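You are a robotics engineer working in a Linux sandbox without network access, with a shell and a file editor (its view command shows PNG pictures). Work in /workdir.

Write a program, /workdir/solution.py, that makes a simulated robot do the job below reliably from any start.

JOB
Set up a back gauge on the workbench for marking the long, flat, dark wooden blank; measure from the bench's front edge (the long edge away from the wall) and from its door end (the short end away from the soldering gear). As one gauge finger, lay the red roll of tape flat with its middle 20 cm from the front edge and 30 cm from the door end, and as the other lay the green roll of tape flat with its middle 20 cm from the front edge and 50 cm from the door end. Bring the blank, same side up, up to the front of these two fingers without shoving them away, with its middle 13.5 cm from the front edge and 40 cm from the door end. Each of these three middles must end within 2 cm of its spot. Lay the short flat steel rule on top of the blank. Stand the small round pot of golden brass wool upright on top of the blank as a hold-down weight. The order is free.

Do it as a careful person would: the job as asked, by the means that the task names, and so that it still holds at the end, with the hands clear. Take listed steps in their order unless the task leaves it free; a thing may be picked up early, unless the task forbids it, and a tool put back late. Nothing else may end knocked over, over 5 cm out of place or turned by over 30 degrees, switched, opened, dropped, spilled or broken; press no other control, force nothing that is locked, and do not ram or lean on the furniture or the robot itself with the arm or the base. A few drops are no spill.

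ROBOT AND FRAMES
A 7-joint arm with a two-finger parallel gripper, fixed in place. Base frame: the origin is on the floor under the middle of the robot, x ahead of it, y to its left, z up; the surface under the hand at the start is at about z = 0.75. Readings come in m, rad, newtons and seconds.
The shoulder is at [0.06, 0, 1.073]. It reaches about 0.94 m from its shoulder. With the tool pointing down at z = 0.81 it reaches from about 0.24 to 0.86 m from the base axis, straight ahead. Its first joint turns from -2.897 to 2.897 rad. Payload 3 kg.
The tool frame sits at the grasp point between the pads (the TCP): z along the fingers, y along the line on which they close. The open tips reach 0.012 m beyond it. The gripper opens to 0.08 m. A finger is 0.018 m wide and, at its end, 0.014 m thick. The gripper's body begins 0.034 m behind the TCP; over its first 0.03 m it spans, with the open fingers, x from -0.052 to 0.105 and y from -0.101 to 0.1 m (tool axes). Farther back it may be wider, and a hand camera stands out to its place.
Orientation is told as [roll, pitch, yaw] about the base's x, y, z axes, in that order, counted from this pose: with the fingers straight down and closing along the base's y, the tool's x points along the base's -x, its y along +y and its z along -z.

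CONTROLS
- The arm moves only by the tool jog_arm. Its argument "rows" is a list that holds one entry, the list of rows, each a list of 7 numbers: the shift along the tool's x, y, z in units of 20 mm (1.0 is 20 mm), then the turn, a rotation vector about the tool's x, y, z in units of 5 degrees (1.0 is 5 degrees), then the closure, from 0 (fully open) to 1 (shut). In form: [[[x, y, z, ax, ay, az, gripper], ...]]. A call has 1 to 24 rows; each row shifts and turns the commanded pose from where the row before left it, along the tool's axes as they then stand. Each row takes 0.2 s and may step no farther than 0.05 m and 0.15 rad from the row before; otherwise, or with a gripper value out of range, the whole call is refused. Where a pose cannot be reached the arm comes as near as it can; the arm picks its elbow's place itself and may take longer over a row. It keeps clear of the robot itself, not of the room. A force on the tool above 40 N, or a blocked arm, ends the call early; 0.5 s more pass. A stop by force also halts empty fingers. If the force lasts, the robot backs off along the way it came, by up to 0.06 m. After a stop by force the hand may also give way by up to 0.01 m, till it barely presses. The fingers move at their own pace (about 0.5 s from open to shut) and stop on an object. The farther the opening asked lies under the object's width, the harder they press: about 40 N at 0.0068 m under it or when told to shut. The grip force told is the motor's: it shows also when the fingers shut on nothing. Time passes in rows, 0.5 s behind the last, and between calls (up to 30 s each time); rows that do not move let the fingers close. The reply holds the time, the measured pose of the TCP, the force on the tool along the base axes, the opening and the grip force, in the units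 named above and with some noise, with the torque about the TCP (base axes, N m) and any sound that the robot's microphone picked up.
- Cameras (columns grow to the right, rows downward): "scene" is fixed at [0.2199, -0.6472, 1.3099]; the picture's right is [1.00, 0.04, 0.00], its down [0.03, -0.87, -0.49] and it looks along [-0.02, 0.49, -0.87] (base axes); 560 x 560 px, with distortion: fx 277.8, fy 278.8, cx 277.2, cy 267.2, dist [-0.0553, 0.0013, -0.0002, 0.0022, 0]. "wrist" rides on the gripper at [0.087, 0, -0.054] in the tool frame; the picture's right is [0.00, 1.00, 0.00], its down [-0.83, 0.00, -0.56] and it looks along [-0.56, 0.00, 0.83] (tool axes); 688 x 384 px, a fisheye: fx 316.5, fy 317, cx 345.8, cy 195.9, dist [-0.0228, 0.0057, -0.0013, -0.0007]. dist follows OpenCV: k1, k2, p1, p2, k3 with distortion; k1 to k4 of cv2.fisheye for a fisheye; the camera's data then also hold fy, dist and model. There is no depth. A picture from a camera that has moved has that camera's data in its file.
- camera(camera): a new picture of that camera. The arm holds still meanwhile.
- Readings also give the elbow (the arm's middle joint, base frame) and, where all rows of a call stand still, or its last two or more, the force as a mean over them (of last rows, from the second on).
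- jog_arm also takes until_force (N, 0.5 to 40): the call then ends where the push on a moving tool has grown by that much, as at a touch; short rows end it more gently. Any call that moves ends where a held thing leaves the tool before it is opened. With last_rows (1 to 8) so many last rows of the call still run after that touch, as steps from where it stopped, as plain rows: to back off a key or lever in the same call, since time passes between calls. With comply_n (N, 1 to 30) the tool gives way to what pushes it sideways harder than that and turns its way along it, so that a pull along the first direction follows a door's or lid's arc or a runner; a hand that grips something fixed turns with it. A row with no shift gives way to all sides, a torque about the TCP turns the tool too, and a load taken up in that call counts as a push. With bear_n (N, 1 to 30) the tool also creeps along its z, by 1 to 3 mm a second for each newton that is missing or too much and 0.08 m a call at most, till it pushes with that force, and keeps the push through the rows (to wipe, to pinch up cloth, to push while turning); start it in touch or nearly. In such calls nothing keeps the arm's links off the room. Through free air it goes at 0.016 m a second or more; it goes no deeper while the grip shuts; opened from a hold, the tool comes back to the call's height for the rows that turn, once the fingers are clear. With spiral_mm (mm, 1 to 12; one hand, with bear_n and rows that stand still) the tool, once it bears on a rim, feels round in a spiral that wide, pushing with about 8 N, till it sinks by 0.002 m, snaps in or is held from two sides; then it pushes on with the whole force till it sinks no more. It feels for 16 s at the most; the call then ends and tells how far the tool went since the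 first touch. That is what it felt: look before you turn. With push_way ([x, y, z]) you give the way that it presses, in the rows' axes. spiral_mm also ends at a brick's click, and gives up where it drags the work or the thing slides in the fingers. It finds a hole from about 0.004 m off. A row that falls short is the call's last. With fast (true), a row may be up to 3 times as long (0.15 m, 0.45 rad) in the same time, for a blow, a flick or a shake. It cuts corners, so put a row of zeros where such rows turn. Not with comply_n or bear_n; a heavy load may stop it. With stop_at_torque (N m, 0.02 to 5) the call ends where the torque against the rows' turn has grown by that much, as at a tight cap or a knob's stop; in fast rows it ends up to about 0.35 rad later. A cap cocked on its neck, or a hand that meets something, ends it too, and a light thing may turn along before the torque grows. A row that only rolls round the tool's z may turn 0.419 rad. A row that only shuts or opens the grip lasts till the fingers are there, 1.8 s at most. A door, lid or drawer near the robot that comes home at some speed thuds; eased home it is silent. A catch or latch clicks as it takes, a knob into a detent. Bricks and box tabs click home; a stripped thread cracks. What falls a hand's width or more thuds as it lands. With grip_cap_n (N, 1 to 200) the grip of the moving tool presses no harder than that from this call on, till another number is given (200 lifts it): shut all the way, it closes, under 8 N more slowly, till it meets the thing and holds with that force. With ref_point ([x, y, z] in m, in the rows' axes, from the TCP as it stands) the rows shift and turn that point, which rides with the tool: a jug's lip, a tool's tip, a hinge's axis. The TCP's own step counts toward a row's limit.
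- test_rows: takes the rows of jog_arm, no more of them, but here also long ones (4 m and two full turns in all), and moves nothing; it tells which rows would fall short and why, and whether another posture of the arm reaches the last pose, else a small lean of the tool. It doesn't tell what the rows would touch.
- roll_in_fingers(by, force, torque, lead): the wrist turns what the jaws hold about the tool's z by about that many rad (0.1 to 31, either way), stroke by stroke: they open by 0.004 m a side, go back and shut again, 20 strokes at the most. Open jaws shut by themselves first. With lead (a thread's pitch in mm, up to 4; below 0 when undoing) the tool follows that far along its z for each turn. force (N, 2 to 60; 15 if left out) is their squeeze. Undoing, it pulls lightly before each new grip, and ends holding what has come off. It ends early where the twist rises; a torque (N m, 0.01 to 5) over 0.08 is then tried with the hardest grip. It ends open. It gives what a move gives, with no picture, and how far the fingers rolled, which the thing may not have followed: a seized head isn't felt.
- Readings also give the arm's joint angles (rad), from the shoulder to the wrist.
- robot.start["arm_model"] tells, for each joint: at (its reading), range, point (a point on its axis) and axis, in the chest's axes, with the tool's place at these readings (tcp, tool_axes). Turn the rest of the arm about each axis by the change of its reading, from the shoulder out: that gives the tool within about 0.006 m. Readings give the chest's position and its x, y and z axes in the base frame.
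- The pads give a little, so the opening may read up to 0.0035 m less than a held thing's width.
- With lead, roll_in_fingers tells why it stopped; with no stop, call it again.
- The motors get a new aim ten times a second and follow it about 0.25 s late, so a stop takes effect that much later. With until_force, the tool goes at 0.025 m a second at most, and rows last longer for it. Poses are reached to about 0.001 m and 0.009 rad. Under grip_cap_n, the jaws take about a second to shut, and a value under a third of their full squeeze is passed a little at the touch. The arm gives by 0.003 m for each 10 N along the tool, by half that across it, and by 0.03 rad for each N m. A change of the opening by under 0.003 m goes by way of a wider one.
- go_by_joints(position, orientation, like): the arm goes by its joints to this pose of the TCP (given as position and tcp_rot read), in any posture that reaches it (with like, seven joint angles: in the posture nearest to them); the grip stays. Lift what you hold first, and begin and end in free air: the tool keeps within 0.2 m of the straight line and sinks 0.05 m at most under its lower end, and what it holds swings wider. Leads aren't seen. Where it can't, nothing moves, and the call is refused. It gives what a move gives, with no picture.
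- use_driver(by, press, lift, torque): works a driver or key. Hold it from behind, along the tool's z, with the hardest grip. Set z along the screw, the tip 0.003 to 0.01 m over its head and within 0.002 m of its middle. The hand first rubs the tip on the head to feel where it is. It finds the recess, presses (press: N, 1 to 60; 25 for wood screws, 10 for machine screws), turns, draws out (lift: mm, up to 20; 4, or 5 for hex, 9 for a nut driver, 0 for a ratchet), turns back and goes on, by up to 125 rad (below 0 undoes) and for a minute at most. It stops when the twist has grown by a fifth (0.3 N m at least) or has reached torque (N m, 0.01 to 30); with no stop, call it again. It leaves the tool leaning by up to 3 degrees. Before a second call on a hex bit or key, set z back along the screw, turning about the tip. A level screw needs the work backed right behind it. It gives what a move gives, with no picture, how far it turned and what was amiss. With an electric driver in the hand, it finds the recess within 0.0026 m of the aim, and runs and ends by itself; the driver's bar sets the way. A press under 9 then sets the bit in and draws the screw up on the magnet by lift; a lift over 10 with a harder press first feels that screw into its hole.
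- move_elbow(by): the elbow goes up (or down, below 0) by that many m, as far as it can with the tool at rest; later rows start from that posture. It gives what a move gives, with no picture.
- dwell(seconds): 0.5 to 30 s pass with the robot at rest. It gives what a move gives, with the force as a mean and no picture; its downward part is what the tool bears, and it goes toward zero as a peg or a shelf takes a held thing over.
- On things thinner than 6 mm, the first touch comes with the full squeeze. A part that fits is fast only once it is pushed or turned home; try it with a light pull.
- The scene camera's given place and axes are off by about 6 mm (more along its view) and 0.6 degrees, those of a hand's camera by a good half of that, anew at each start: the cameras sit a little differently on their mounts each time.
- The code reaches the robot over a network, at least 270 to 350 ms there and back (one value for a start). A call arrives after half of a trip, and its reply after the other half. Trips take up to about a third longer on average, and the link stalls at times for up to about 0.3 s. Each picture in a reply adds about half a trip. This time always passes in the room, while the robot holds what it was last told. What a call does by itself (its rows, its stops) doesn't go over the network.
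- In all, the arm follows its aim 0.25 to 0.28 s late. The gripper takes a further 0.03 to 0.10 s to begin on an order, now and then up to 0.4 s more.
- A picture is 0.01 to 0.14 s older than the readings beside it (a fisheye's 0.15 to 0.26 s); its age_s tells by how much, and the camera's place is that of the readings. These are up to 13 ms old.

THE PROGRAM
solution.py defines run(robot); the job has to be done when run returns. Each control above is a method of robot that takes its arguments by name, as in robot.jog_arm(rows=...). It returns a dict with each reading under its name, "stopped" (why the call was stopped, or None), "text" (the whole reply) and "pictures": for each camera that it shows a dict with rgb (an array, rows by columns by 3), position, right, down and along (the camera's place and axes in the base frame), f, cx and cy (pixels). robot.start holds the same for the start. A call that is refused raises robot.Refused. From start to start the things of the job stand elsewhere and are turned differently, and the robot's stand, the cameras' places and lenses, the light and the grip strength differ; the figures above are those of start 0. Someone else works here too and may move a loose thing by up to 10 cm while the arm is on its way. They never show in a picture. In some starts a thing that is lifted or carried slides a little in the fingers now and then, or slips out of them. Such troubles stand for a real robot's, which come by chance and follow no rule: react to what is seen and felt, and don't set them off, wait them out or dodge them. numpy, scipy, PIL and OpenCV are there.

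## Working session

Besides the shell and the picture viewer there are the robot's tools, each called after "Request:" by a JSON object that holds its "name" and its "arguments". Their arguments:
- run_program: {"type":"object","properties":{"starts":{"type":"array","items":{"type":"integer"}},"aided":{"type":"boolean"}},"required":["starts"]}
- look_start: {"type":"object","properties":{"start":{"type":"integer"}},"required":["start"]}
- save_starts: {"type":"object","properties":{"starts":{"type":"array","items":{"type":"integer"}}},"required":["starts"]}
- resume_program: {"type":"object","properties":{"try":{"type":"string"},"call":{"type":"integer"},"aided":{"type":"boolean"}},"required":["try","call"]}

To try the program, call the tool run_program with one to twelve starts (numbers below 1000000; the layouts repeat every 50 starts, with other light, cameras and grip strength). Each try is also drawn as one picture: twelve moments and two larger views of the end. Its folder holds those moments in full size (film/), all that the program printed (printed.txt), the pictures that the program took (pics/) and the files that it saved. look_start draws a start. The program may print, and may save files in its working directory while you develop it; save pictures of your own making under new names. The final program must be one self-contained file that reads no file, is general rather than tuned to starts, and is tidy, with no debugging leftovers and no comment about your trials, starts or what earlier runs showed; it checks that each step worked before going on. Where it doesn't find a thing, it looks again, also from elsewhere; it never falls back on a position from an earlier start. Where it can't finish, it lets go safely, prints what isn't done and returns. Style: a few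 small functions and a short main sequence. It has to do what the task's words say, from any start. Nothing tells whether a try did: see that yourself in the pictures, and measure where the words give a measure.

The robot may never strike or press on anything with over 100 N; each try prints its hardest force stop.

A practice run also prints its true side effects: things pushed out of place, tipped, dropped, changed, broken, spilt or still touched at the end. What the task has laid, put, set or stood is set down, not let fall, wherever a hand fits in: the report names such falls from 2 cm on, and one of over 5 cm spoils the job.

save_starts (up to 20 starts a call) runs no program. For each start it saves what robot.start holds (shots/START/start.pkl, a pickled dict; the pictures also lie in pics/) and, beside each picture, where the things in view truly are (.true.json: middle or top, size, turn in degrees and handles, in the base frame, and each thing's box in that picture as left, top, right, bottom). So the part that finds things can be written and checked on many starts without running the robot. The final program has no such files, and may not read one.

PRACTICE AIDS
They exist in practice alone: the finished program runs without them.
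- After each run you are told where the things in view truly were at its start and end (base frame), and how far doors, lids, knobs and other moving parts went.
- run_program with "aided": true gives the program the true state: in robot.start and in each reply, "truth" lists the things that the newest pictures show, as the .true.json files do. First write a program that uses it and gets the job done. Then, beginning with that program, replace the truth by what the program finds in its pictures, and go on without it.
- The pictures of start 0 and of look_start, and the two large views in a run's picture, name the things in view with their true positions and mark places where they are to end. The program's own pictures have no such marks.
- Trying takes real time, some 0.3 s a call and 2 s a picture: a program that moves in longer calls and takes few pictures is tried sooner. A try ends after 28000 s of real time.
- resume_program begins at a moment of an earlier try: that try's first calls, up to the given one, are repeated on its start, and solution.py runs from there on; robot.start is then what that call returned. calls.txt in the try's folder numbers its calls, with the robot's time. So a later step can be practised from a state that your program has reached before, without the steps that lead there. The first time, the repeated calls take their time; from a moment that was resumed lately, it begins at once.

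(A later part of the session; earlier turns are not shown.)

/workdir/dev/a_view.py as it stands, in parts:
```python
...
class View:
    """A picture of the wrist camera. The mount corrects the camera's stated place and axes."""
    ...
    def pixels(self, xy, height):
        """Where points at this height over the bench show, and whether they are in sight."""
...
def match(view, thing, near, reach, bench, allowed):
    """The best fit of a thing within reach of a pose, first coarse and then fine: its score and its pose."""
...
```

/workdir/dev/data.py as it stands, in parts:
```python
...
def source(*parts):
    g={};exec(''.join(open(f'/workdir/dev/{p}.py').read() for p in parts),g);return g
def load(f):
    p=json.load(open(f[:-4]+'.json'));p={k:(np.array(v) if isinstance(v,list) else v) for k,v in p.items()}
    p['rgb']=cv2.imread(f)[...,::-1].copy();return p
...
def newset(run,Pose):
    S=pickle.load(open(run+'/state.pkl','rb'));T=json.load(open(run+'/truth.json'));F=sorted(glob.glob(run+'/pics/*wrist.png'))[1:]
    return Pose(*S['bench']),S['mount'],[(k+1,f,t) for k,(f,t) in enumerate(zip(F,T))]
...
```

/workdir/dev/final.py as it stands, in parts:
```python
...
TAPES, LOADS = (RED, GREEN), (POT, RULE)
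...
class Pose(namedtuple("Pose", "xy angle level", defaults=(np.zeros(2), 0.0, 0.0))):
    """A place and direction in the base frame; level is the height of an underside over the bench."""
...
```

Request:
{"name": "run_program", "arguments": {"starts": [1,6,18,20,21,24], "aided": true}}

```text
start 1: the program ran to its end; ended at 282 s after 156 calls; force stops 0; side effects: none; picture: runs/020_start1/film.png
truly, at the start (base frame, m): insulating tape middle [0.72, 0.22, 0.759], turned -90.0 degrees; workbench front top [0.52, 0.18, 0.75], turned -90.0 degrees; insulating tape middle [0.72, 0.32, 0.759], turned -90.0 degrees; dark timber offcut middle [0.478, -0.068, 0.765], turned -90.0 degrees; steel rule middle [0.74, 0.13, 0.751], turned -90.0 degrees; brass wool tip cleaner middle [0.731, 0.103, 0.764], turned 110.0 degrees
truly, at the end (base frame, m): insulating tape middle [0.593, 0.406, 0.759], turned -90.0 degrees; workbench front top [0.52, 0.18, 0.75], turned -90.0 degrees; insulating tape middle [0.592, 0.205, 0.759], turned -90.0 degrees; dark timber offcut middle [0.531, 0.303, 0.765], turned -88.0 degrees; steel rule middle [0.53, 0.233, 0.776], turned 91.0 degrees; brass wool tip cleaner middle [0.53, 0.335, 0.788], turned 127.0 degrees; tweezers leg middle [0.864, 0.259, 0.755], turned to -0.0 degrees (shut 0.0, open 4.0); desoldering pump middle [0.823, 0.425, 0.759], turned -35.0 degrees; steel tweezers middle [0.853, 0.258, 0.751], turned -173.0 degrees; player front panel middle [0.822, 0.022, 0.789], turned -5.0 degrees; pump plunger middle [0.858, 0.401, 0.763], slid to 0.034 (shut 0.0, open 0.036); red lead plug middle [0.877, 0.092, 0.789], turned -113.0 degrees; black lead plug middle [0.884, 0.108, 0.789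], turned -113.0 degrees; blown fuse middle [0.888, 0.319, 0.756], turned -14.0 degrees; red test probe middle [0.896, 0.204, 0.755], turned -155.0 degrees; large cross screwdriver middle [0.774, -0.024, 0.795], turned -178.0 degrees
truly, parts that move: tweezers leg turns from 0 (shut) to 4 (open) degrees: -0 at the start, -0 to -0 on the way, -0 at the end; pump plunger slides from 0 (shut) to 36 (open) mm: 34 at the start, 34 to 34 on the way, 34 at the end; pump release button slides from 0 (shut) to 2 (open) mm: -0 at the start, -0 to -0 on the way, -0 at the end; meter dial turns from 0 (shut) to 180 (open) degrees: 90 at the start, 90 to 90 on the way, 90 at the end; narrow ribbon cable turns from -12 (shut) to 80 (open) degrees: 2 at the start, 2 to 2 on the way, 2 at the end; wide ribbon cable turns from -12 (shut) to 80 (open) degrees: -0 at the start, -0 to -0 on the way, -0 at the end; volume shaft turns from 0 (shut) to 270 (open) degrees: 0 at the start, 0 to 0 on the way, 0 at the end
end t=282 pics=42 cpu=12  bench[-3.7, 1.1] red gre bla pot rul

start 6: the program ran to its end; ended at 283 s after 154 calls; force stops 0; side effects: none; picture: runs/020_start6/film.png
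truly, at the start (base frame, m): insulating tape middle [0.38, 0.57, 0.759], turned 0.0 degrees; workbench front top [0.42, 0.37, 0.75], turned 0.0 degrees; insulating tape middle [0.28, 0.57, 0.759], turned 0.0 degrees; dark timber offcut middle [0.743, 0.363, 0.765], turned 0.0 degrees; steel rule middle [0.47, 0.59, 0.751], turned 0.0 degrees; brass wool tip cleaner middle [0.503, 0.519, 0.763], turned -3.0 degrees; desoldering pump middle [0.175, 0.673, 0.759], turned 55.0 degrees; pump release button middle [0.186, 0.689, 0.771], slid to -0.0 (shut 0.0, open 0.002); pump plunger middle [0.199, 0.708, 0.763], slid to 0.034 (shut 0.0, open 0.036); tweezers leg middle [0.34, 0.714, 0.755], turned to -0.0 degrees (shut 0.0, open 4.0); steel tweezers middle [0.342, 0.703, 0.751], turned -83.0 degrees; blown fuse middle [0.28, 0.738, 0.756], turned 76.0 degrees
truly, at the end (base frame, m): insulating tape middle [0.195, 0.443, 0.759], turned 1.0 degrees; workbench front top [0.42, 0.37, 0.75], turned 0.0 degrees; insulating tape middle [0.397, 0.442, 0.759], turned 1.0 degrees; dark timber offcut middle [0.299, 0.38, 0.765], turned 2.0 degrees; steel rule middle [0.368, 0.38, 0.776], turned 2.0 degrees; brass wool tip cleaner middle [0.267, 0.375, 0.788], turned 0.0 degrees; tweezers leg middle [0.34, 0.714, 0.755], turned to -0.0 degrees (shut 0.0, open 4.0); desoldering pump middle [0.175, 0.673, 0.759], turned 55.0 degrees; steel tweezers middle [0.342, 0.703, 0.751], turned -83.0 degrees; player front panel middle [0.578, 0.672, 0.789], turned 85.0 degrees; pump plunger middle [0.199, 0.708, 0.763], slid to 0.034 (shut 0.0, open 0.036); red lead plug middle [0.508, 0.727, 0.789], turned -23.0 degrees; black lead plug middle [0.492, 0.734, 0.789], turned -23.0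 degrees; blown fuse middle [0.28, 0.738, 0.756], turned 76.0 degrees; red test probe middle [0.396, 0.746, 0.755], turned -65.0 degrees; large cross screwdriver middle [0.624, 0.624, 0.795], turned -88.0 degrees
truly, parts that move: pump release button slides from 0 (shut) to 2 (open) mm: -0 at the start, -0 to -0 on the way, -0 at the end; pump plunger slides from 0 (shut) to 36 (open) mm: 34 at the start, 34 to 34 on the way, 34 at the end; tweezers leg turns from 0 (shut) to 4 (open) degrees: -0 at the start, -0 to -0 on the way, -0 at the end; narrow ribbon cable turns from -12 (shut) to 80 (open) degrees: 2 at the start, 2 to 2 on the way, 2 at the end; meter dial turns from 0 (shut) to 180 (open) degrees: 90 at the start, 90 to 90 on the way, 90 at the end
end t=282 pics=41 cpu=12  bench[-3.2, 0.2] red gre bla pot rul

start 18: the program ran to its end; ended at 294 s after 157 calls; force stops 0; side effects: none; picture: runs/020_start18/film.png
truly, at the start (base frame, m): insulating tape middle [0.354, 0.594, 0.759], turned -45.0 degrees; workbench front top [0.24, 0.424, 0.75], turned -45.0 degrees; insulating tape middle [0.284, 0.646, 0.759], turned 69.0 degrees; dark timber offcut middle [0.482, 0.071, 0.765], turned -45.0 degrees; steel rule middle [0.407, 0.57, 0.751], turned 43.0 degrees; brass wool tip cleaner middle [0.453, 0.481, 0.763], turned -45.0 degrees; soldering iron middle [0.758, 0.256, 0.789], turned 45.0 degrees; solder reel middle [0.787, 0.182, 0.761], turned 45.0 degrees
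truly, at the end (base frame, m): insulating tape middle [0.135, 0.633, 0.759], turned -44.0 degrees; workbench front top [0.24, 0.424, 0.75], turned -45.0 degrees; insulating tape middle [0.275, 0.494, 0.759], turned 73.0 degrees; dark timber offcut middle [0.164, 0.518, 0.765], turned -43.0 degrees; steel rule middle [0.215, 0.47, 0.776], turned 137.0 degrees; brass wool tip cleaner middle [0.142, 0.539, 0.788], turned -29.0 degrees; tweezers leg middle [0.428, 0.724, 0.755], turned to -0.0 degrees (shut 0.0, open 4.0); steel tweezers middle [0.421, 0.715, 0.751], turned -128.0 degrees; desoldering pump middle [0.281, 0.812, 0.759], turned 10.0 degrees; player front panel middle [0.565, 0.526, 0.789], turned 40.0 degrees; red lead plug middle [0.555, 0.614, 0.789], turned -68.0 degrees; pump plunger middle [0.323, 0.82, 0.763], slid to 0.034 (shut 0.0, open 0.036); black lead plug middle [0.548, 0.631, 0.789], turned -68.0 degrees; blown fuse middle [0.402, 0.783, 0.756], turned 31.0 degrees; red test probe middle [0.489, 0.707, 0.755], turned -110.0 degrees; large cross screwdriver middle [0.564, 0.46, 0.795], turned -133.0 degrees
truly, parts that move: tweezers leg turns from 0 (shut) to 4 (open) degrees: -0 at the start, -0 to -0 on the way, -0 at the end; pump plunger slides from 0 (shut) to 36 (open) mm: 34 at the start, 34 to 34 on the way, 34 at the end; narrow ribbon cable turns from -12 (shut) to 80 (open) degrees: 2 at the start, 2 to 2 on the way, 2 at the end; pump release button slides from 0 (shut) to 2 (open) mm: -0 at the start, -0 to -0 on the way, -0 at the end; meter dial turns from 0 (shut) to 180 (open) degrees: 90 at the start, 90 to 90 on the way, 90 at the end; select button slides from 0 (shut) to 2 (open) mm: -0 at the start, -0 to -0 on the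 way, -0 at the end; wide ribbon cable turns from -12 (shut) to 80 (open) degrees: -0 at the start, -0 to -0 on the way, -0 at the end; top grey drawer unit drawer slides from 0 (shut) to 455 (open) mm: 0 at the start, 0 to 0 on the way, 0 at the end
end t=294 pics=43 cpu=13  bench[-2.4, 2.9] red gre bla pot rul

start 20: the program ran to its end; ended at 342 s after 190 calls; force stops 0; side effects: none; picture: runs/020_start20/film.png
truly, at the start (base frame, m): insulating tape middle [0.27, 0.598, 0.759], turned -122.0 degrees; workbench front top [0.17, 0.424, 0.75], turned -45.0 degrees; insulating tape middle [0.212, 0.665, 0.759], turned -45.0 degrees; dark timber offcut middle [0.462, 0.18, 0.765], turned -45.0 degrees; steel rule middle [0.35, 0.527, 0.751], turned -131.0 degrees; brass wool tip cleaner middle [0.382, 0.481, 0.763], turned -45.0 degrees
truly, at the end (base frame, m): insulating tape middle [0.064, 0.633, 0.759], turned -122.0 degrees; workbench front top [0.17, 0.424, 0.75], turned -45.0 degrees; insulating tape middle [0.206, 0.492, 0.759], turned -46.0 degrees; dark timber offcut middle [0.092, 0.519, 0.765], turned -43.0 degrees; steel rule middle [0.142, 0.47, 0.776], turned 137.0 degrees; brass wool tip cleaner middle [0.072, 0.541, 0.788], turned -14.0 degrees; tweezers leg middle [0.357, 0.724, 0.755], turned to -0.0 degrees (shut 0.0, open 4.0); steel tweezers middle [0.35, 0.715, 0.751], turned -128.0 degrees; desoldering pump middle [0.211, 0.812, 0.759], turned 10.0 degrees; pump release button middle [0.229, 0.816, 0.771], slid to -0.0 (shut 0.0, open 0.002); player front panel middle [0.495, 0.526, 0.789], turned 40.0 degrees; pump plunger middle [0.252, 0.82, 0.763], slid to 0.034 (shut 0.0, open 0.036);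 red lead plug middle [0.484, 0.614, 0.789], turned -68.0 degrees; black lead plug middle [0.478, 0.631, 0.789], turned -68.0 degrees; blown fuse middle [0.331, 0.783, 0.756], turned 31.0 degrees; red test probe middle [0.418, 0.707, 0.755], turned -110.0 degrees
truly, parts that move: tweezers leg turns from 0 (shut) to 4 (open) degrees: -0 at the start, -0 to -0 on the way, -0 at the end; meter dial turns from 0 (shut) to 180 (open) degrees: 90 at the start, 90 to 90 on the way, 90 at the end; pump release button slides from 0 (shut) to 2 (open) mm: -0 at the start, -0 to -0 on the way, -0 at the end; pump plunger slides from 0 (shut) to 36 (open) mm: 34 at the start, 34 to 34 on the way, 34 at the end; narrow ribbon cable turns from -12 (shut) to 80 (open) degrees: 2 at the start, 2 to 2 on the way, 2 at the end; select button slides from 0 (shut) to 2 (open) mm: -0 at the start, -0 to -0 on the way, -0 at the end
end t=342 pics=48 cpu=16  bench[-1.6, 2.7] red gre gre bla pot drag rul

start 21: the program ran to its end; ended at 294 s after 160 calls; force stops 0; side effects: none; picture: runs/020_start21/film.png
truly, at the start (base frame, m): insulating tape middle [0.36, 0.687, 0.759], turned 124.0 degrees; workbench front top [0.24, 0.495, 0.75], turned -45.0 degrees; insulating tape middle [0.283, 0.736, 0.759], turned -45.0 degrees; dark timber offcut middle [0.622, 0.234, 0.765], turned -45.0 degrees; steel rule middle [0.431, 0.615, 0.751], turned -45.0 degrees; brass wool tip cleaner middle [0.411, 0.595, 0.764], turned 50.0 degrees; player front panel middle [0.565, 0.597, 0.789], turned 40.0 degrees; large cross screwdriver middle [0.564, 0.531, 0.795], turned -133.0 degrees; red lead plug middle [0.555, 0.685, 0.789], turned -68.0 degrees;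 black lead plug middle [0.548, 0.702, 0.789], turned -68.0 degrees; tweezers leg middle [0.427, 0.795, 0.755], turned to -0.0 degrees (shut 0.0, open 4.0); steel tweezers middle [0.42, 0.786, 0.751], turned -128.0 degrees; player top cover middle [0.641, 0.543, 0.765], turned -50.0 degrees; meter dial middle [0.588, 0.718, 0.796], turned to 90.0 degrees (shut 0.0, open 180.0); red test probe middle [0.489, 0.778, 0.755], turned -110.0 degrees; red test lead middle [0.51, 0.786, 0.763]
truly, at the end (base frame, m): insulating tape middle [0.134, 0.71, 0.759], turned 120.0 degrees; workbench front top [0.24, 0.495, 0.75], turned -45.0 degrees; insulating tape middle [0.277, 0.563, 0.759], turned -45.0 degrees; dark timber offcut middle [0.164, 0.589, 0.765], turned -43.0 degrees; steel rule middle [0.212, 0.54, 0.776], turned 136.0 degrees; brass wool tip cleaner middle [0.141, 0.609, 0.788], turned 52.0 degrees; tweezers leg middle [0.427, 0.795, 0.755], turned to -0.0 degrees (shut 0.0, open 4.0); desoldering pump middle [0.281, 0.883, 0.759], turned 10.0 degrees; steel tweezers middle [0.42, 0.786, 0.751], turned -128.0 degrees; player front panel middle [0.565, 0.597, 0.789], turned 40.0 degrees; pump plunger middle [0.322, 0.89, 0.763], slid to 0.034 (shut 0.0, open 0.036); red lead plug middle [0.555, 0.685, 0.789], turned -68.0 degrees; black lead plug middle [0.548, 0.702, 0.789], turned -68.0 degrees; blown fuse middle [0.402, 0.854, 0.756], turned 31.0 degrees; red test probe middle [0.489, 0.778, 0.755], turned -110.0 degrees; large cross screwdriver middle [0.564, 0.531, 0.795], turned -133.0 degrees
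truly, parts that move: tweezers leg turns from 0 (shut) to 4 (open) degrees: -0 at the start, -0 to -0 on the way, -0 at the end; meter dial turns from 0 (shut) to 180 (open) degrees: 90 at the start, 90 to 90 on the way, 90 at the end; pump plunger slides from 0 (shut) to 36 (open) mm: 34 at the start, 34 to 34 on the way, 34 at the end; pump release button slides from 0 (shut) to 2 (open) mm: -0 at the start, -0 to -0 on the way, -0 at the end; narrow ribbon cable turns from -12 (shut) to 80 (open) degrees: 2 at the start, 2 to 2 on the way, 2 at the end; wide ribbon cable turns from -12 (shut) to 80 (open) degrees: -0 at the start, -0 to -0 on the way, -0 at the end
end t=294 pics=43 cpu=13  bench[-1.8, 3.1] red gre bla pot rul

start 24: the program ran to its end; ended at 294 s after 157 calls; force stops 0; side effects: none; picture: runs/020_start24/film.png
truly, at the start (base frame, m): insulating tape middle [0.318, 0.7, 0.759], turned -45.0 degrees; workbench front top [0.205, 0.53, 0.75], turned -45.0 degrees; insulating tape middle [0.247, 0.771, 0.759], turned -45.0 degrees; dark timber offcut middle [0.34, 0.284, 0.765], turned -45.0 degrees; steel rule middle [0.396, 0.651, 0.751], turned -45.0 degrees; brass wool tip cleaner middle [0.409, 0.655, 0.764], turned 175.0 degrees
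truly, at the end (base frame, m): insulating tape middle [0.098, 0.739, 0.759], turned -45.0 degrees; workbench front top [0.205, 0.53, 0.75], turned -45.0 degrees; insulating tape middle [0.24, 0.599, 0.759], turned -45.0 degrees; dark timber offcut middle [0.128, 0.623, 0.765], turned -43.0 degrees; steel rule middle [0.179, 0.573, 0.776], turned 137.0 degrees; brass wool tip cleaner middle [0.105, 0.645, 0.788], turned -153.0 degrees; tweezers leg middle [0.392, 0.83, 0.755], turned to -0.0 degrees (shut 0.0, open 4.0); steel tweezers middle [0.385, 0.822, 0.751], turned -128.0 degrees; desoldering pump middle [0.246, 0.918, 0.759], turned 10.0 degrees; player front panel middle [0.53, 0.633, 0.789], turned 40.0 degrees; red lead plug middle [0.519, 0.721, 0.789], turned -68.0 degrees; black lead plug middle [0.513, 0.737, 0.789], turned -68.0 degrees; pump plunger middle [0.287, 0.926, 0.763], slid to 0.034 (shut 0.0, open 0.036); blown fuse middle [0.366, 0.89, 0.756], turned 31.0 degrees; red test probe middle [0.453, 0.814, 0.755], turned -110.0 degrees; large cross screwdriver middle [0.529, 0.566, 0.795], turned -133.0 degrees
truly, parts that move: tweezers leg turns from 0 (shut) to 4 (open) degrees: -0 at the start, -0 to -0 on the way, -0 at the end; meter dial turns from 0 (shut) to 180 (open) degrees: 90 at the start, 90 to 90 on the way, 90 at the end; pump plunger slides from 0 (shut) to 36 (open) mm: 34 at the start, 34 to 34 on the way, 34 at the end; pump release button slides from 0 (shut) to 2 (open) mm: -0 at the start, -0 to -0 on the way, -0 at the end; narrow ribbon cable turns from -12 (shut) to 80 (open) degrees: 2 at the start, 2 to 2 on the way, 2 at the end; wide ribbon cable turns from -12 (shut) to 80 (open) degrees: -0 at the start, -0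 to -0 on the way, -0 at the end
end t=294 pics=43 cpu=13  bench[-3.8, 1.7] red gre bla pot rul
```

```bash
cd /workdir/runs; ls 020_start1/film | head -30 | tr '\n' ' '; tail -3 020_start1/calls.txt | cut -c1-200; for r in 020_*; do echo $r $(grep -E "^(corner|mount)" $r/log.txt | cut -c1-11 | tr '\n' ' ') $(grep -o "scatter.*" $r/log.txt); done; grep -h -E "PICK|CARRY|REVIEW gr|short" 020_start20/log.txt | cut -c1-110 | sed -n 4,12p; cat 020_*/log.txt | grep "see.* pot .*err" | awk '{for(i=1;i<=NF;i++) if($i=="err") print $(i+1),$(i+2)}' | python3 -c "
import sys,numpy as np;A=np.loadtxt(sys.stdin);print('pot err',np.percentile(A,[0,10,50,90,100],axis=0).T)"
```

```text
00_0s.png 01_21s.png 02_39s.png 03_60s.png 04_83s.png 05_101s.png 06_120s.png 07_143s.png 08_172s.png 09_202s.png 10_243s.png 11_282s.png 154 279.0 s go_by_joints
155 279.4 s camera
156 282.1 s jog_arm
020_start1 corner 0.13 corner 0.11 corner 0.08 corner 0.40 mount 12 [0 corner 0.16 scatter 0.47
020_start18 corner 0.07 corner 0.07 corner 0.09 corner 0.51 mount 13 [ corner 0.19 scatter 0.24
020_start20 corner 0.08 corner 0.14 corner 0.10 corner 0.43 mount 13 [- corner 0.24 scatter 0.29
020_start21 corner 0.07 corner 0.09 corner 0.08 corner 0.42 mount 13 [ corner 0.17 scatter 0.55
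020_start24 corner 0.08 corner 0.08 corner 0.08 corner 0.36 mount 13 [- corner 0.17 scatter 0.64
020_start6 corner 0.09 corner 0.57 mount 13 [ corner 0.19 scatter 0.44
PICK green tape True (0.382 0.327) hd 165 h 0.0159 gap 0.0595 t=124
CARRY green tape True (0.500 0.200) goal (0.500 0.200) hd 165 h 0.0282 gap 0.0589 None t=130
   short stopped in row 3: the force on the tool changed by as much as was aske [] h 0.0284
REVIEW green tape 0.0119 False
PICK green tape True (0.488 0.204) hd 165 h 0.0162 gap 0.0594 t=148
CARRY green tape True (0.500 0.200) goal (0.500 0.200) hd 165 h 0.0280 gap 0.0594 None t=152
   short stopped in row 9: the force on the tool changed by as much as was aske [] h 0.0164
REVIEW green tape 0.0004 True
PICK blank True (0.885 0.159) hd 179 h 0.0152 gap 0.0401 t=177
pot err [[-4.3  -2.76  1.7   7.36  8.6 ]
 [-5.3  -2.49 -1.3   0.3   1.1 ]]
```

Request:
{"name": "run_program", "arguments": {"starts": [8,22,2,3,10,15], "aided": true}}

```text
start 8: the program ran to its end; ended at 388 s after 214 calls; force stops 0; side effects: none; picture: runs/021_start8/film.png
truly, at the start (base frame, m): insulating tape middle [0.3, 0.623, 0.759], turned -88.0 degrees; workbench front top [0.205, 0.46, 0.75], turned -45.0 degrees; insulating tape middle [0.247, 0.7, 0.759], turned -45.0 degrees; dark timber offcut middle [0.248, 0.383, 0.765], turned -45.0 degrees; steel rule middle [0.361, 0.533, 0.751], turned 45.0 degrees; brass wool tip cleaner middle [0.408, 0.563, 0.764], turned 51.0 degrees; soldering iron middle [0.723, 0.292, 0.789], turned 45.0 degrees; solder reel middle [0.752, 0.218, 0.761], turned 45.0 degrees; iron stand middle [0.731, 0.3, 0.779], turned -45.0 degrees; player top cover middle [0.606, 0.507, 0.765], turned -50.0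 degrees; cleaning dish middle [0.73, 0.402, 0.76], turned -45.0 degrees; large cross screwdriver middle [0.529, 0.495, 0.795], turned -133.0 degrees; iron cord middle [0.822, 0.155, 0.755]; player front panel middle [0.53, 0.562, 0.789], turned 40.0 degrees; white vape middle [0.662, 0.518, 0.791], turned -31.0 degrees
truly, at the end (base frame, m): insulating tape middle [0.102, 0.666, 0.759], turned -88.0 degrees; workbench front top [0.205, 0.46, 0.75], turned -45.0 degrees; insulating tape middle [0.244, 0.525, 0.759], turned -45.0 degrees; dark timber offcut middle [0.13, 0.552, 0.765], turned -43.0 degrees; steel rule middle [0.181, 0.503, 0.776], turned 137.0 degrees; brass wool tip cleaner middle [0.107, 0.576, 0.788], turned 70.0 degrees; tweezers leg middle [0.392, 0.76, 0.755], turned to -0.0 degrees (shut 0.0, open 4.0); steel tweezers middle [0.385, 0.751, 0.751], turned -128.0 degrees; desoldering pump middle [0.246, 0.848, 0.759], turned 10.0 degrees; player front panel middle [0.53, 0.562, 0.789], turned 40.0 degrees; pump release button middle [0.264, 0.851, 0.771], slid to -0.0 (shut 0.0, open 0.002); red lead plug middle [0.519, 0.65, 0.789], turned -68.0 degrees; black lead plug middle [0.513, 0.666, 0.789], turned -68.0 degrees; pump plunger middle [0.287, 0.855, 0.763], slid to 0.034 (shut 0.0, open 0.036); blown fuse middle [0.366, 0.819, 0.756], turned 31.0 degrees; red test probe middle [0.453, 0.743, 0.755], turned -110.0 degrees
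truly, parts that move: tweezers leg turns from 0 (shut) to 4 (open) degrees: -0 at the start, -0 to -0 on the way, -0 at the end; pump release button slides from 0 (shut) to 2 (open) mm: -0 at the start, -0 to -0 on the way, -0 at the end; pump plunger slides from 0 (shut) to 36 (open) mm: 34 at the start, 34 to 34 on the way, 34 at the end; meter dial turns from 0 (shut) to 180 (open) degrees: 90 at the start, 90 to 90 on the way, 90 at the end; narrow ribbon cable turns from -12 (shut) to 80 (open) degrees: 2 at the start, 2 to 2 on the way, 2 at the end
end t=388 pics=60 cpu=22  bench[1.5, 3.0] red gre bla bla pot drag rul

start 22: the program ran to its end; ended at 398 s after 216 calls; force stops 0; side effects: none; picture: runs/021_start22/film.png
truly, at the start (base frame, m): insulating tape middle [0.335, 0.653, 0.759], turned -152.0 degrees; workbench front top [0.205, 0.46, 0.75], turned -45.0 degrees; insulating tape middle [0.283, 0.731, 0.759], turned -142.0 degrees; dark timber offcut middle [0.176, 0.343, 0.765], turned -45.0 degrees; steel rule middle [0.396, 0.58, 0.751], turned -45.0 degrees; brass wool tip cleaner middle [0.414, 0.575, 0.764], turned -128.0 degrees
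truly, at the end (base frame, m): insulating tape middle [0.103, 0.665, 0.759], turned -151.0 degrees; workbench front top [0.205, 0.46, 0.75], turned -45.0 degrees; insulating tape middle [0.24, 0.524, 0.759], turned -136.0 degrees; dark timber offcut middle [0.128, 0.549, 0.765], turned -44.0 degrees; steel rule middle [0.178, 0.499, 0.776], turned 135.0 degrees; brass wool tip cleaner middle [0.106, 0.572, 0.788], turned -96.0 degrees; tweezers leg middle [0.392, 0.759, 0.755], turned to -0.0 degrees (shut 0.0, open 4.0); steel tweezers middle [0.385, 0.751, 0.751], turned -128.0 degrees; desoldering pump middle [0.246, 0.848, 0.759], turned 10.0 degrees; player front panel middle [0.53, 0.562, 0.789], turned 40.0 degrees; red lead plug middle [0.52, 0.65, 0.789], turned -68.0 degrees; black lead plug middle [0.513, 0.666, 0.789], turned -68.0 degrees; pump plunger middle [0.287, 0.855, 0.763], slid to 0.034 (shut 0.0, open 0.036); blown fuse middle [0.367, 0.819, 0.756], turned 31.0 degrees; red test probe middle [0.454, 0.743, 0.755], turned -110.0 degrees; large cross screwdriver middle [0.529, 0.495, 0.795], turned -133.0 degrees
truly, parts that move: tweezers leg turns from 0 (shut) to 4 (open) degrees: -0 at the start, -0 to -0 on the way, -0 at the end; meter dial turns from 0 (shut) to 180 (open) degrees: 90 at the start, 90 to 90 on the way, 90 at the end; pump plunger slides from 0 (shut) to 36 (open) mm: 34 at the start, 34 to 34 on the way, 34 at the end; pump release button slides from 0 (shut) to 2 (open) mm: -0 at the start, -0 to -0 on the way, -0 at the end; narrow ribbon cable turns from -12 (shut) to 80 (open) degrees: 2 at the start, 2 to 2 on the way, 2 at the end
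end t=398 pics=54 cpu=23  bench[2.1, 1.9] red moved:gre gre gre bla pot rul LOST drag rul

start 2: the program ran to its end; ended at 280 s after 154 calls; force stops 0; side effects: none; picture: runs/021_start2/film.png
truly, at the start (base frame, m): insulating tape middle [0.691, 0.177, 0.759], turned 76.0 degrees; workbench front top [0.47, 0.13, 0.75], turned -90.0 degrees; insulating tape middle [0.658, 0.263, 0.759], turned 84.0 degrees; dark timber offcut middle [0.434, 0.051, 0.765], turned -90.0 degrees; steel rule middle [0.69, 0.08, 0.751], turned -90.0 degrees; brass wool tip cleaner middle [0.72, 0.064, 0.764], turned 103.0 degrees
truly, at the end (base frame, m): insulating tape middle [0.543, 0.353, 0.759], turned 76.0 degrees; workbench front top [0.47, 0.13, 0.75], turned -90.0 degrees; insulating tape middle [0.543, 0.152, 0.759], turned 84.0 degrees; dark timber offcut middle [0.482, 0.251, 0.765], turned -88.0 degrees; steel rule middle [0.483, 0.182, 0.776], turned -89.0 degrees; brass wool tip cleaner middle [0.48, 0.282, 0.788], turned 119.0 degrees; tweezers leg middle [0.814, 0.209, 0.755], turned to -0.0 degrees (shut 0.0, open 4.0); steel tweezers middle [0.803, 0.208, 0.751], turned -173.0 degrees; desoldering pump middle [0.773, 0.375, 0.759], turned -35.0 degrees; player front panel middle [0.772, -0.028, 0.789], turned -5.0 degrees; pump plunger middle [0.808, 0.351, 0.763], slid to 0.034 (shut 0.0, open 0.036); red lead plug middle [0.827, 0.042, 0.789], turned -113.0 degrees; black lead plug middle [0.834, 0.058, 0.789], turned -113.0 degrees; blown fuse middle [0.838, 0.269, 0.756], turned -14.0 degrees; red test probe middle [0.846, 0.154, 0.755], turned -155.0 degrees; large cross screwdriver middle [0.724, -0.074, 0.795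], turned -178.0 degrees
truly, parts that move: tweezers leg turns from 0 (shut) to 4 (open) degrees: -0 at the start, -0 to -0 on the way, -0 at the end; pump plunger slides from 0 (shut) to 36 (open) mm: 34 at the start, 34 to 34 on the way, 34 at the end; pump release button slides from 0 (shut) to 2 (open) mm: -0 at the start, -0 to -0 on the way, -0 at the end; meter dial turns from 0 (shut) to 180 (open) degrees: 90 at the start, 90 to 90 on the way, 90 at the end; narrow ribbon cable turns from -12 (shut) to 80 (open) degrees: 2 at the start, 2 to 2 on the way, 2 at the end; wide ribbon cable turns from -12 (shut) to 80 (open) degrees: -0 at the start, -0 to -0 on the way, -0 at the end; volume shaft turns from 0 (shut) to 270 (open) degrees: 0 at the start, 0 to 0 on the way, 0 at the end
end t=280 pics=42 cpu=15  bench[-1.8, 2.8] red gre bla pot rul

start 3: the program ran to its end; ended at 276 s after 155 calls; force stops 0; side effects: none; picture: runs/021_start3/film.png
truly, at the start (base frame, m): insulating tape middle [0.353, 0.685, 0.759], turned 143.0 degrees; workbench front top [0.24, 0.495, 0.75], turned -45.0 degrees; insulating tape middle [0.283, 0.736, 0.759], turned -45.0 degrees; dark timber offcut middle [0.235, 0.411, 0.765], turned -45.0 degrees; steel rule middle [0.431, 0.615, 0.751], turned -45.0 degrees; brass wool tip cleaner middle [0.429, 0.603, 0.764], turned -68.0 degrees
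truly, at the end (base frame, m): insulating tape middle [0.132, 0.704, 0.759], turned 144.0 degrees; workbench front top [0.24, 0.495, 0.75], turned -45.0 degrees; insulating tape middle [0.275, 0.563, 0.759], turned -45.0 degrees; dark timber offcut middle [0.16, 0.59, 0.765], turned -43.0 degrees; steel rule middle [0.211, 0.54, 0.776], turned 137.0 degrees; brass wool tip cleaner middle [0.135, 0.61, 0.788], turned -51.0 degrees; tweezers leg middle [0.427, 0.795, 0.755], turned to -0.0 degrees (shut 0.0, open 4.0); steel tweezers middle [0.42, 0.786, 0.751], turned -128.0 degrees; desoldering pump middle [0.281, 0.883, 0.759], turned 10.0 degrees; pump release button middle [0.3, 0.886, 0.771], slid to -0.0 (shut 0.0, open 0.002); player front panel middle [0.565, 0.597, 0.789], turned 40.0 degrees; pump plunger middle [0.322, 0.89, 0.763], slid to 0.034 (shut 0.0, open 0.036); red lead plug middle [0.555, 0.685, 0.789], turned -68.0 degrees; black lead plug middle [0.548, 0.702, 0.789], turned -68.0 degrees; blown fuse middle [0.402, 0.854, 0.756], turned 31.0 degrees; red test probe middle [0.489, 0.778, 0.755], turned -110.0 degrees
truly, parts that move: pump release button slides from 0 (shut) to 2 (open) mm: -0 at the start, -0 to -0 on the way, -0 at the end; tweezers leg turns from 0 (shut) to 4 (open) degrees: -0 at the start, -0 to -0 on the way, -0 at the end; pump plunger slides from 0 (shut) to 36 (open) mm: 34 at the start, 34 to 34 on the way, 34 at the end; meter dial turns from 0 (shut) to 180 (open) degrees: 90 at the start, 90 to 90 on the way, 90 at the end; narrow ribbon cable turns from -12 (shut) to 80 (open) degrees: 2 at the start, 2 to 2 on the way, 2 at the end
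end t=276 pics=42 cpu=15  bench[-3.1, 1.0] red gre bla pot rul

start 10: the program ran to its end; ended at 316 s after 169 calls; force stops 0; side effects: none; picture: runs/021_start10/film.png
truly, at the start (base frame, m): insulating tape middle [0.363, 0.616, 0.759], turned -139.0 degrees; workbench front top [0.24, 0.424, 0.75], turned -45.0 degrees; insulating tape middle [0.283, 0.665, 0.759], turned -45.0 degrees; dark timber offcut middle [0.579, 0.12, 0.765], turned -45.0 degrees; steel rule middle [0.431, 0.545, 0.751], turned -45.0 degrees; brass wool tip cleaner middle [0.425, 0.512, 0.764], turned 135.0 degrees
truly, at the end (base frame, m): insulating tape middle [0.142, 0.631, 0.759], turned -139.0 degrees; workbench front top [0.24, 0.424, 0.75], turned -45.0 degrees; insulating tape middle [0.284, 0.49, 0.759], turned -45.0 degrees; dark timber offcut middle [0.168, 0.52, 0.765], turned -43.0 degrees; steel rule middle [0.219, 0.471, 0.776], turned 136.0 degrees; brass wool tip cleaner middle [0.146, 0.541, 0.788], turned 151.0 degrees; tweezers leg middle [0.427, 0.724, 0.755], turned to -0.0 degrees (shut 0.0, open 4.0); steel tweezers middle [0.421, 0.715, 0.751], turned -128.0 degrees; desoldering pump middle [0.281, 0.812, 0.759], turned 10.0 degrees; pump release button middle [0.3, 0.816, 0.771], slid to -0.0 (shut 0.0, open 0.002); player front panel middle [0.565, 0.527, 0.789], turned 40.0 degrees; red lead plug middle [0.555, 0.615, 0.789], turned -68.0 degrees; black lead plug middle [0.548, 0.631, 0.789], turned -68.0 degrees; pump plunger middle [0.322, 0.82, 0.763], slid to 0.034 (shut 0.0, open 0.036); blown fuse middle [0.402, 0.783, 0.756], turned 31.0 degrees; red test probe middle [0.489, 0.707, 0.755], turned -110.0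 degrees
truly, parts that move: tweezers leg turns from 0 (shut) to 4 (open) degrees: -0 at the start, -0 to -0 on the way, -0 at the end; pump release button slides from 0 (shut) to 2 (open) mm: -0 at the start, -0 to -0 on the way, -0 at the end; pump plunger slides from 0 (shut) to 36 (open) mm: 34 at the start, 34 to 34 on the way, 34 at the end; meter dial turns from 0 (shut) to 180 (open) degrees: 90 at the start, 90 to 90 on the way, 90 at the end; narrow ribbon cable turns from -12 (shut) to 80 (open) degrees: 2 at the start, 2 to 2 on the way, 2 at the end
end t=316 pics=49 cpu=16  bench[4.7, 7.2] red gre bla pot rul

start 15: the program ran to its end; ended at 295 s after 165 calls; force stops 0; side effects: none; picture: runs/021_start15/film.png
truly, at the start (base frame, m): insulating tape middle [0.336, 0.656, 0.759], turned 11.0 degrees; workbench front top [0.24, 0.495, 0.75], turned -45.0 degrees; insulating tape middle [0.283, 0.736, 0.759], turned -45.0 degrees; dark timber offcut middle [0.609, 0.234, 0.765], turned -45.0 degrees; steel rule middle [0.431, 0.615, 0.751], turned -45.0 degrees; brass wool tip cleaner middle [0.465, 0.621, 0.764], turned -49.0 degrees
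truly, at the end (base frame, m): insulating tape middle [0.134, 0.704, 0.759], turned 10.0 degrees; workbench front top [0.24, 0.495, 0.75], turned -45.0 degrees; insulating tape middle [0.277, 0.563, 0.759], turned -45.0 degrees; dark timber offcut middle [0.163, 0.589, 0.765], turned -43.0 degrees; steel rule middle [0.213, 0.539, 0.776], turned 137.0 degrees; brass wool tip cleaner middle [0.139, 0.61, 0.788], turned -34.0 degrees; tweezers leg middle [0.427, 0.795, 0.755], turned to -0.0 degrees (shut 0.0, open 4.0); steel tweezers middle [0.42, 0.786, 0.751], turned -128.0 degrees; desoldering pump middle [0.281, 0.883, 0.759], turned 10.0 degrees; player front panel middle [0.565, 0.597, 0.789], turned 40.0 degrees; pump plunger middle [0.322, 0.89, 0.763], slid to 0.034 (shut 0.0, open 0.036); red lead plug middle [0.555, 0.685, 0.789], turned -68.0 degrees; black lead plug middle [0.548, 0.702, 0.789], turned -68.0 degrees; blown fuse middle [0.402, 0.854, 0.756], turned 31.0 degrees; red test probe middle [0.489, 0.778, 0.755], turned -110.0 degrees; large cross screwdriver middle [0.564, 0.531, 0.795], turned -133.0 degrees
truly, parts that move: tweezers leg turns from 0 (shut) to 4 (open) degrees: -0 at the start, -0 to -0 on the way, -0 at the end; meter dial turns from 0 (shut) to 180 (open) degrees: 90 at the start, 90 to 90 on the way, 90 at the end; pump plunger slides from 0 (shut) to 36 (open) mm: 34 at the start, 34 to 34 on the way, 34 at the end; pump release button slides from 0 (shut) to 2 (open) mm: -0 at the start, -0 to -0 on the way, -0 at the end; narrow ribbon cable turns from -12 (shut) to 80 (open) degrees: 2 at the start, 2 to 2 on the way, 2 at the end; wide ribbon cable turns from -12 (shut) to 80 (open) degrees: -0 at the start, -0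 to -0 on the way, -0 at the end; temperature dial turns from -125 (shut) to 125 (open) degrees: -125 at the start, -125 to -125 on the way, -125 at the end
end t=295 pics=45 cpu=16  bench[-2.0, 2.5] red gre moved:bla bla pot rul
```

```bash
cd /workdir/runs; grep -E "^(corner|mount|bench)" 021_start10/log.txt 021_start22/log.txt 021_start8/log.txt | cut -c1-130; sed -n '/^mount/q;p' 021_start10/log.txt | grep -v corner | cut -c1-100 | tail -42;  grep -E "see.*err" 021_start10/log.txt | tail -6 | cut -c1-110; cd ../dev; python3 -c "
import pickle,numpy as np
M=pickle.load(open('mounts.pkl','rb'))
for k in M:
    if k.endswith(('t22','t8')): print(k,(M[k]*1000).round(1))"
```

```text
021_start10/log.txt:corner 0.12 (0.839 0.001) 0.0
021_start10/log.txt:corner 0.08 (0.715 0.000) 0.1
021_start10/log.txt:corner 0.08 (0.466 -0.000) 0.1
021_start10/log.txt:corner 0.49 (-0.004 -0.001) 0.1
021_start10/log.txt:mount 13 [ -3.2  -0.8   3.6   6.8  -8.6 -17.3] scatter 1.57
021_start10/log.txt:mount 10 [  0.2   0.9  11.7  -8.9   8.9 -14.4] scatter 0.88
021_start10/log.txt:corner 0.11 (0.005 0.006) 0.1
021_start10/log.txt:bench error [[4.7, 7.2], [4.7, 7.7]]
021_start22/log.txt:corner 0.07 (0.943 0.005) -0.0
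021_start22/log.txt:corner 0.10 (0.713 0.005) -0.0
021_start22/log.txt:corner 0.09 (0.519 0.003) -0.5
021_start22/log.txt:corner 0.39 (0.009 0.004) 0.0
021_start22/log.txt:mount 12 [2.6 2.9 0.5 4.3 6.3 6.9] scatter 0.41
021_start22/log.txt:corner 0.13 (-0.001 0.007) -0.9
021_start22/log.txt:bench error [[2.1, 1.9], [2.1, -1.4]]
021_start8/log.txt:corner 0.09 (0.728 0.001) 0.4
021_start8/log.txt:corner 0.22 (0.746 0.001) 0.5
021_start8/log.txt:corner 0.20 (0.481 -0.001) 0.5
021_start8/log.txt:corner 0.44 (-0.002 -0.005) 0.4
021_start8/log.txt:mount 13 [-0.8 -0.4  1.4 -0.2  7.   8.2] scatter 1.82
021_start8/log.txt:mount 9 [-3.1  0.3  4.3 -6.  -3.3  7.8] scatter 1.72
021_start8/log.txt:mount 9 [-2.1  0.7  2.5 -5.5  1.9  2.2] scatter 0.53
021_start8/log.txt:corner 0.14 (0.002 0.002) 0.1
021_start8/log.txt:bench error [[1.5, 3.0], [1.5, 3.5]]
  see 7 red tape 0.75 (0.474 0.353) 0 0.000 err -2.5 -0.1 lev 0.000 tilt 0
  see 8 red tape 0.88 (0.477 0.350) 0 0.000 err 1.2 -3.0 lev 0.000 tilt 0
 close 8 red tape 0.12 True t=27
  see 11 green tape 0.78/0.00 (0.385 0.335) 0 0.000 err 0.3 4.1 lev 0.000 tilt 0
  see 12 green tape 0.84/-0.00 (0.389 0.329) 0 0.000 err 4.3 -2.0 lev 0.000 tilt 0
 close 12 green tape 0.12 True t=38
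  see 7 red tape 0.75/-0.00 (0.473 0.353) 0 0.000 
  see 8 red tape 0.88/0.00 (0.477 0.350) 0 0.000 
  see 8 green tape 0.67/0.11 (0.381 0.328) 0 0.000 
  see 9 red tape 0.75/0.00 (0.474 0.353) 0 0.000 
  see 11 green tape 0.78/0.00 (0.385 0.335) 0 0.000 
  see 12 green tape 0.84/-0.00 (0.389 0.329) 0 0.000 
  see 13 red tape 0.87/0.13 (0.474 0.353) 0 0.000 
  see 14 red tape 0.87/0.01 (0.477 0.352) 0 0.000 
  see 14 green tape 0.86/0.00 (0.386 0.327) 0 0.000 
  see 15 red tape 0.90/0.00 (0.478 0.352) 0 0.000 
  see 15 green tape 0.66/0.11 (0.386 0.327) 0 0.000 
  see 16 red tape 0.71/0.13 (0.478 0.352) 0 0.000 err 1.7 -0.2 lev 0.000 tilt 0
  see 16 green tape 0.84/0.00 (0.384 0.334) 0 0.000 err -1.1 2.7 lev 0.000 tilt 0
  see 47 blank 0.65 (0.398 0.138) 2 0.000 err 1.9 -1.2 0.1deg lev 0.000 tilt 0
  see 48 red tape 0.89/0.13 (0.302 0.198) 0 0.000 err 2.4 -1.6 lev 0.000 tilt 0
  see 48 pot 0.10/0.00/-0.00/0.94 (0.368 0.138) 2 0.025 err 2.5 -1.1 lev 0.025 tilt 0
  see 49 green tape 0.95/0.13 (0.499 0.198) 0 0.000 err -0.4 -2.1 lev 0.000 tilt 0
  see 49 pot 0.06/0.00/0.00/0.83 (0.378 0.137) 2 0.025 err 12.0 -1.7 lev 0.025 tilt 0
  see 49 rule 0.56/0.41/0.78 (0.466 0.141) 0 0.025 err -1.1 -0.0 -0.9deg lev 0.025 tilt 0
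/workdir/runs/012_start8 [-3.5  0.8  0.3 -2.6 -5.   2.9]
/workdir/runs/013_start22 [ 0.4  2.7 -1.   7.5 -2.3  3.4]
```

```bash
cd /workdir/dev; cat > t14.py <<'E'
from data import *
G=source('a_head','a_view');globals().update(G)
def sight(r,upto=99):
    B,m,D=newset(r,Pose);m=m.copy();S=[]
    for k,f,T in D[:upto]:
        v=View(load(f),m)
        for t in [t for t in T if t['name']=='insulating tape']:
            xy=np.array(t['centre'][:2])
            s,p,th=max([(*match(v,th,Pose(xy),0.02,B,lambda xy:True),th) for th in TAPES],key=lambda a:a[0])
            if s>0.55: S.append((k,v,th,xy,np.array(v.pixels(p.xy,0.019)[:2]),s))
    return B,m,S
if __name__=='__main__':
  for r in sys.argv[1:]:
    B,m,S=sight('/workdir/runs/'+r)
    def res(x):
        m[:]=x;return np.concatenate([np.array(v.pixels(xy,0.019)[:2])-px for k,v,th,xy,px,s in S])
    fit=least_squares(res,np.zeros(6),loss='cauchy',x_scale=1e-3);R=res(fit.x).reshape(-1,2)
    print(r,(fit.x*1000).round(1),len(S))
    print(' | '.join('%d%s %.1f,%.1f @%d,%d a%.2f'%(k,th.name[0],*e,*px,v.picture.get('age_s',0)) for (k,v,th,xy,px,s),e in zip(S,R) if k<26))
E
python3 t14.py 021_start10 021_start8; grep -B1 -A0 camera ../runs/021_start10/calls.txt | sed -n 25,36p | tr '\n' ';'
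```

```text
021_start10 [-0.9  0.6  5.3 -1.   2.1 -8.6] 55
1g 0.3,0.2 @576,192 a0.21 | 2g -0.7,-0.2 @76,60 a0.21 | 5r -0.6,-0.2 @123,147 a0.20 | 5g -0.3,-0.0 @163,218 a0.20 | 7r -0.3,-0.2 @209,225 a0.20 | 8r -1.1,-0.5 @348,108 a0.21 | 8g -1.0,-0.3 @382,245 a0.21 | 9r -0.4,-0.1 @208,225 a0.20 | 11g -0.1,0.1 @192,78 a0.19 | 12g -0.7,0.3 @356,113 a0.18 | 13r 1.4,0.9 @351,166 a0.20 | 14r -0.2,0.3 @239,93 a0.20 | 14g 0.3,0.5 @349,111 a0.20 | 15r -0.1,-0.6 @341,108 a0.19 | 15g -1.2,-0.6 @335,202 a0.19 | 16r 1.7,-1.1 @489,193 a0.19 | 16g 1.2,-1.2 @341,163 a0.19 | 17r -0.9,-0.4 @341,115 a0.19 | 17g -0.8,-0.2 @376,249 a0.19 | 18g -0.1,0.7 @343,119 a0.19 | 19r 1.9,0.8 @346,168 a0.21 | 20r -0.2,0.3 @238,90 a0.21 | 20g 0.1,0.4 @348,108 a0.21 | 21r -0.7,-0.7 @345,108 a0.20 | 21g -1.0,-0.4 @338,201 a0.20 | 22r 2.2,-0.9 @489,197 a0.19 | 22g 1.5,-0.9 @342,168 a0.19 | 24r -0.2,-0.2 @216,233 a0.18
021_start8 [-3.3  0.7  0.1 -2.3 -4.2  1.6] 71
5r -0.3,0.7 @165,182 a0.22 | 5g -1.3,1.7 @177,244 a0.22 | 6g -1.5,-0.4 @120,38 a0.20 | 7r -0.0,0.4 @241,223 a0.22 | 8r -1.0,-0.3 @348,119 a0.20 | 8g 1.2,-1.5 @318,252 a0.20 | 9r -0.3,0.7 @241,224 a0.21 | 11g 0.1,0.5 @198,81 a0.23 | 12g 0.4,1.7 @344,118 a0.22 | 13r 0.4,-1.9 @355,172 a0.20 | 13g -0.3,-9.5 @466,46 a0.20 | 14r 0.6,-0.3 @260,47 a0.20 | 14g 0.4,-0.3 @349,115 a0.20 | 15r -0.6,0.3 @345,109 a0.19 | 15g -2.4,0.0 @292,187 a0.19 | 16g -0.7,-0.8 @347,164 a0.20 | 17r -0.8,0.5 @345,116 a0.21 | 17g 1.5,-1.2 @316,250 a0.21 | 18g 0.5,1.8 @346,119 a0.22 | 19r 0.1,-1.9 @352,170 a0.22 | 20r 0.6,-0.3 @261,45 a0.21 | 20g 0.5,-0.3 @350,112 a0.21 | 21r -0.8,0.2 @348,110 a0.21 | 21g -2.7,0.2 @294,187 a0.21 | 22g -0.2,-0.0 @347,166 a0.22 | 23r -0.4,0.1 @349,119 a0.20 | 23g 1.4,-1.4 @319,252 a0.20 | 24g 1.0,2.2 @350,117 a0.22 | 25r -0.2,-1.8 @349,169 a0.21
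25 43.6 s go_by_joints;26 44.0 s camera;27 47.3 s go_by_joints;28 47.7 s camera;29 51.0 s go_by_joints;30 51.5 s camera;31 54.9 s go_by_joints;32 55.3 s camera;33 59.6 s go_by_joints;34 60.0 s camera;35 61.5 s go_by_joints;36 62.0 s camera;
```

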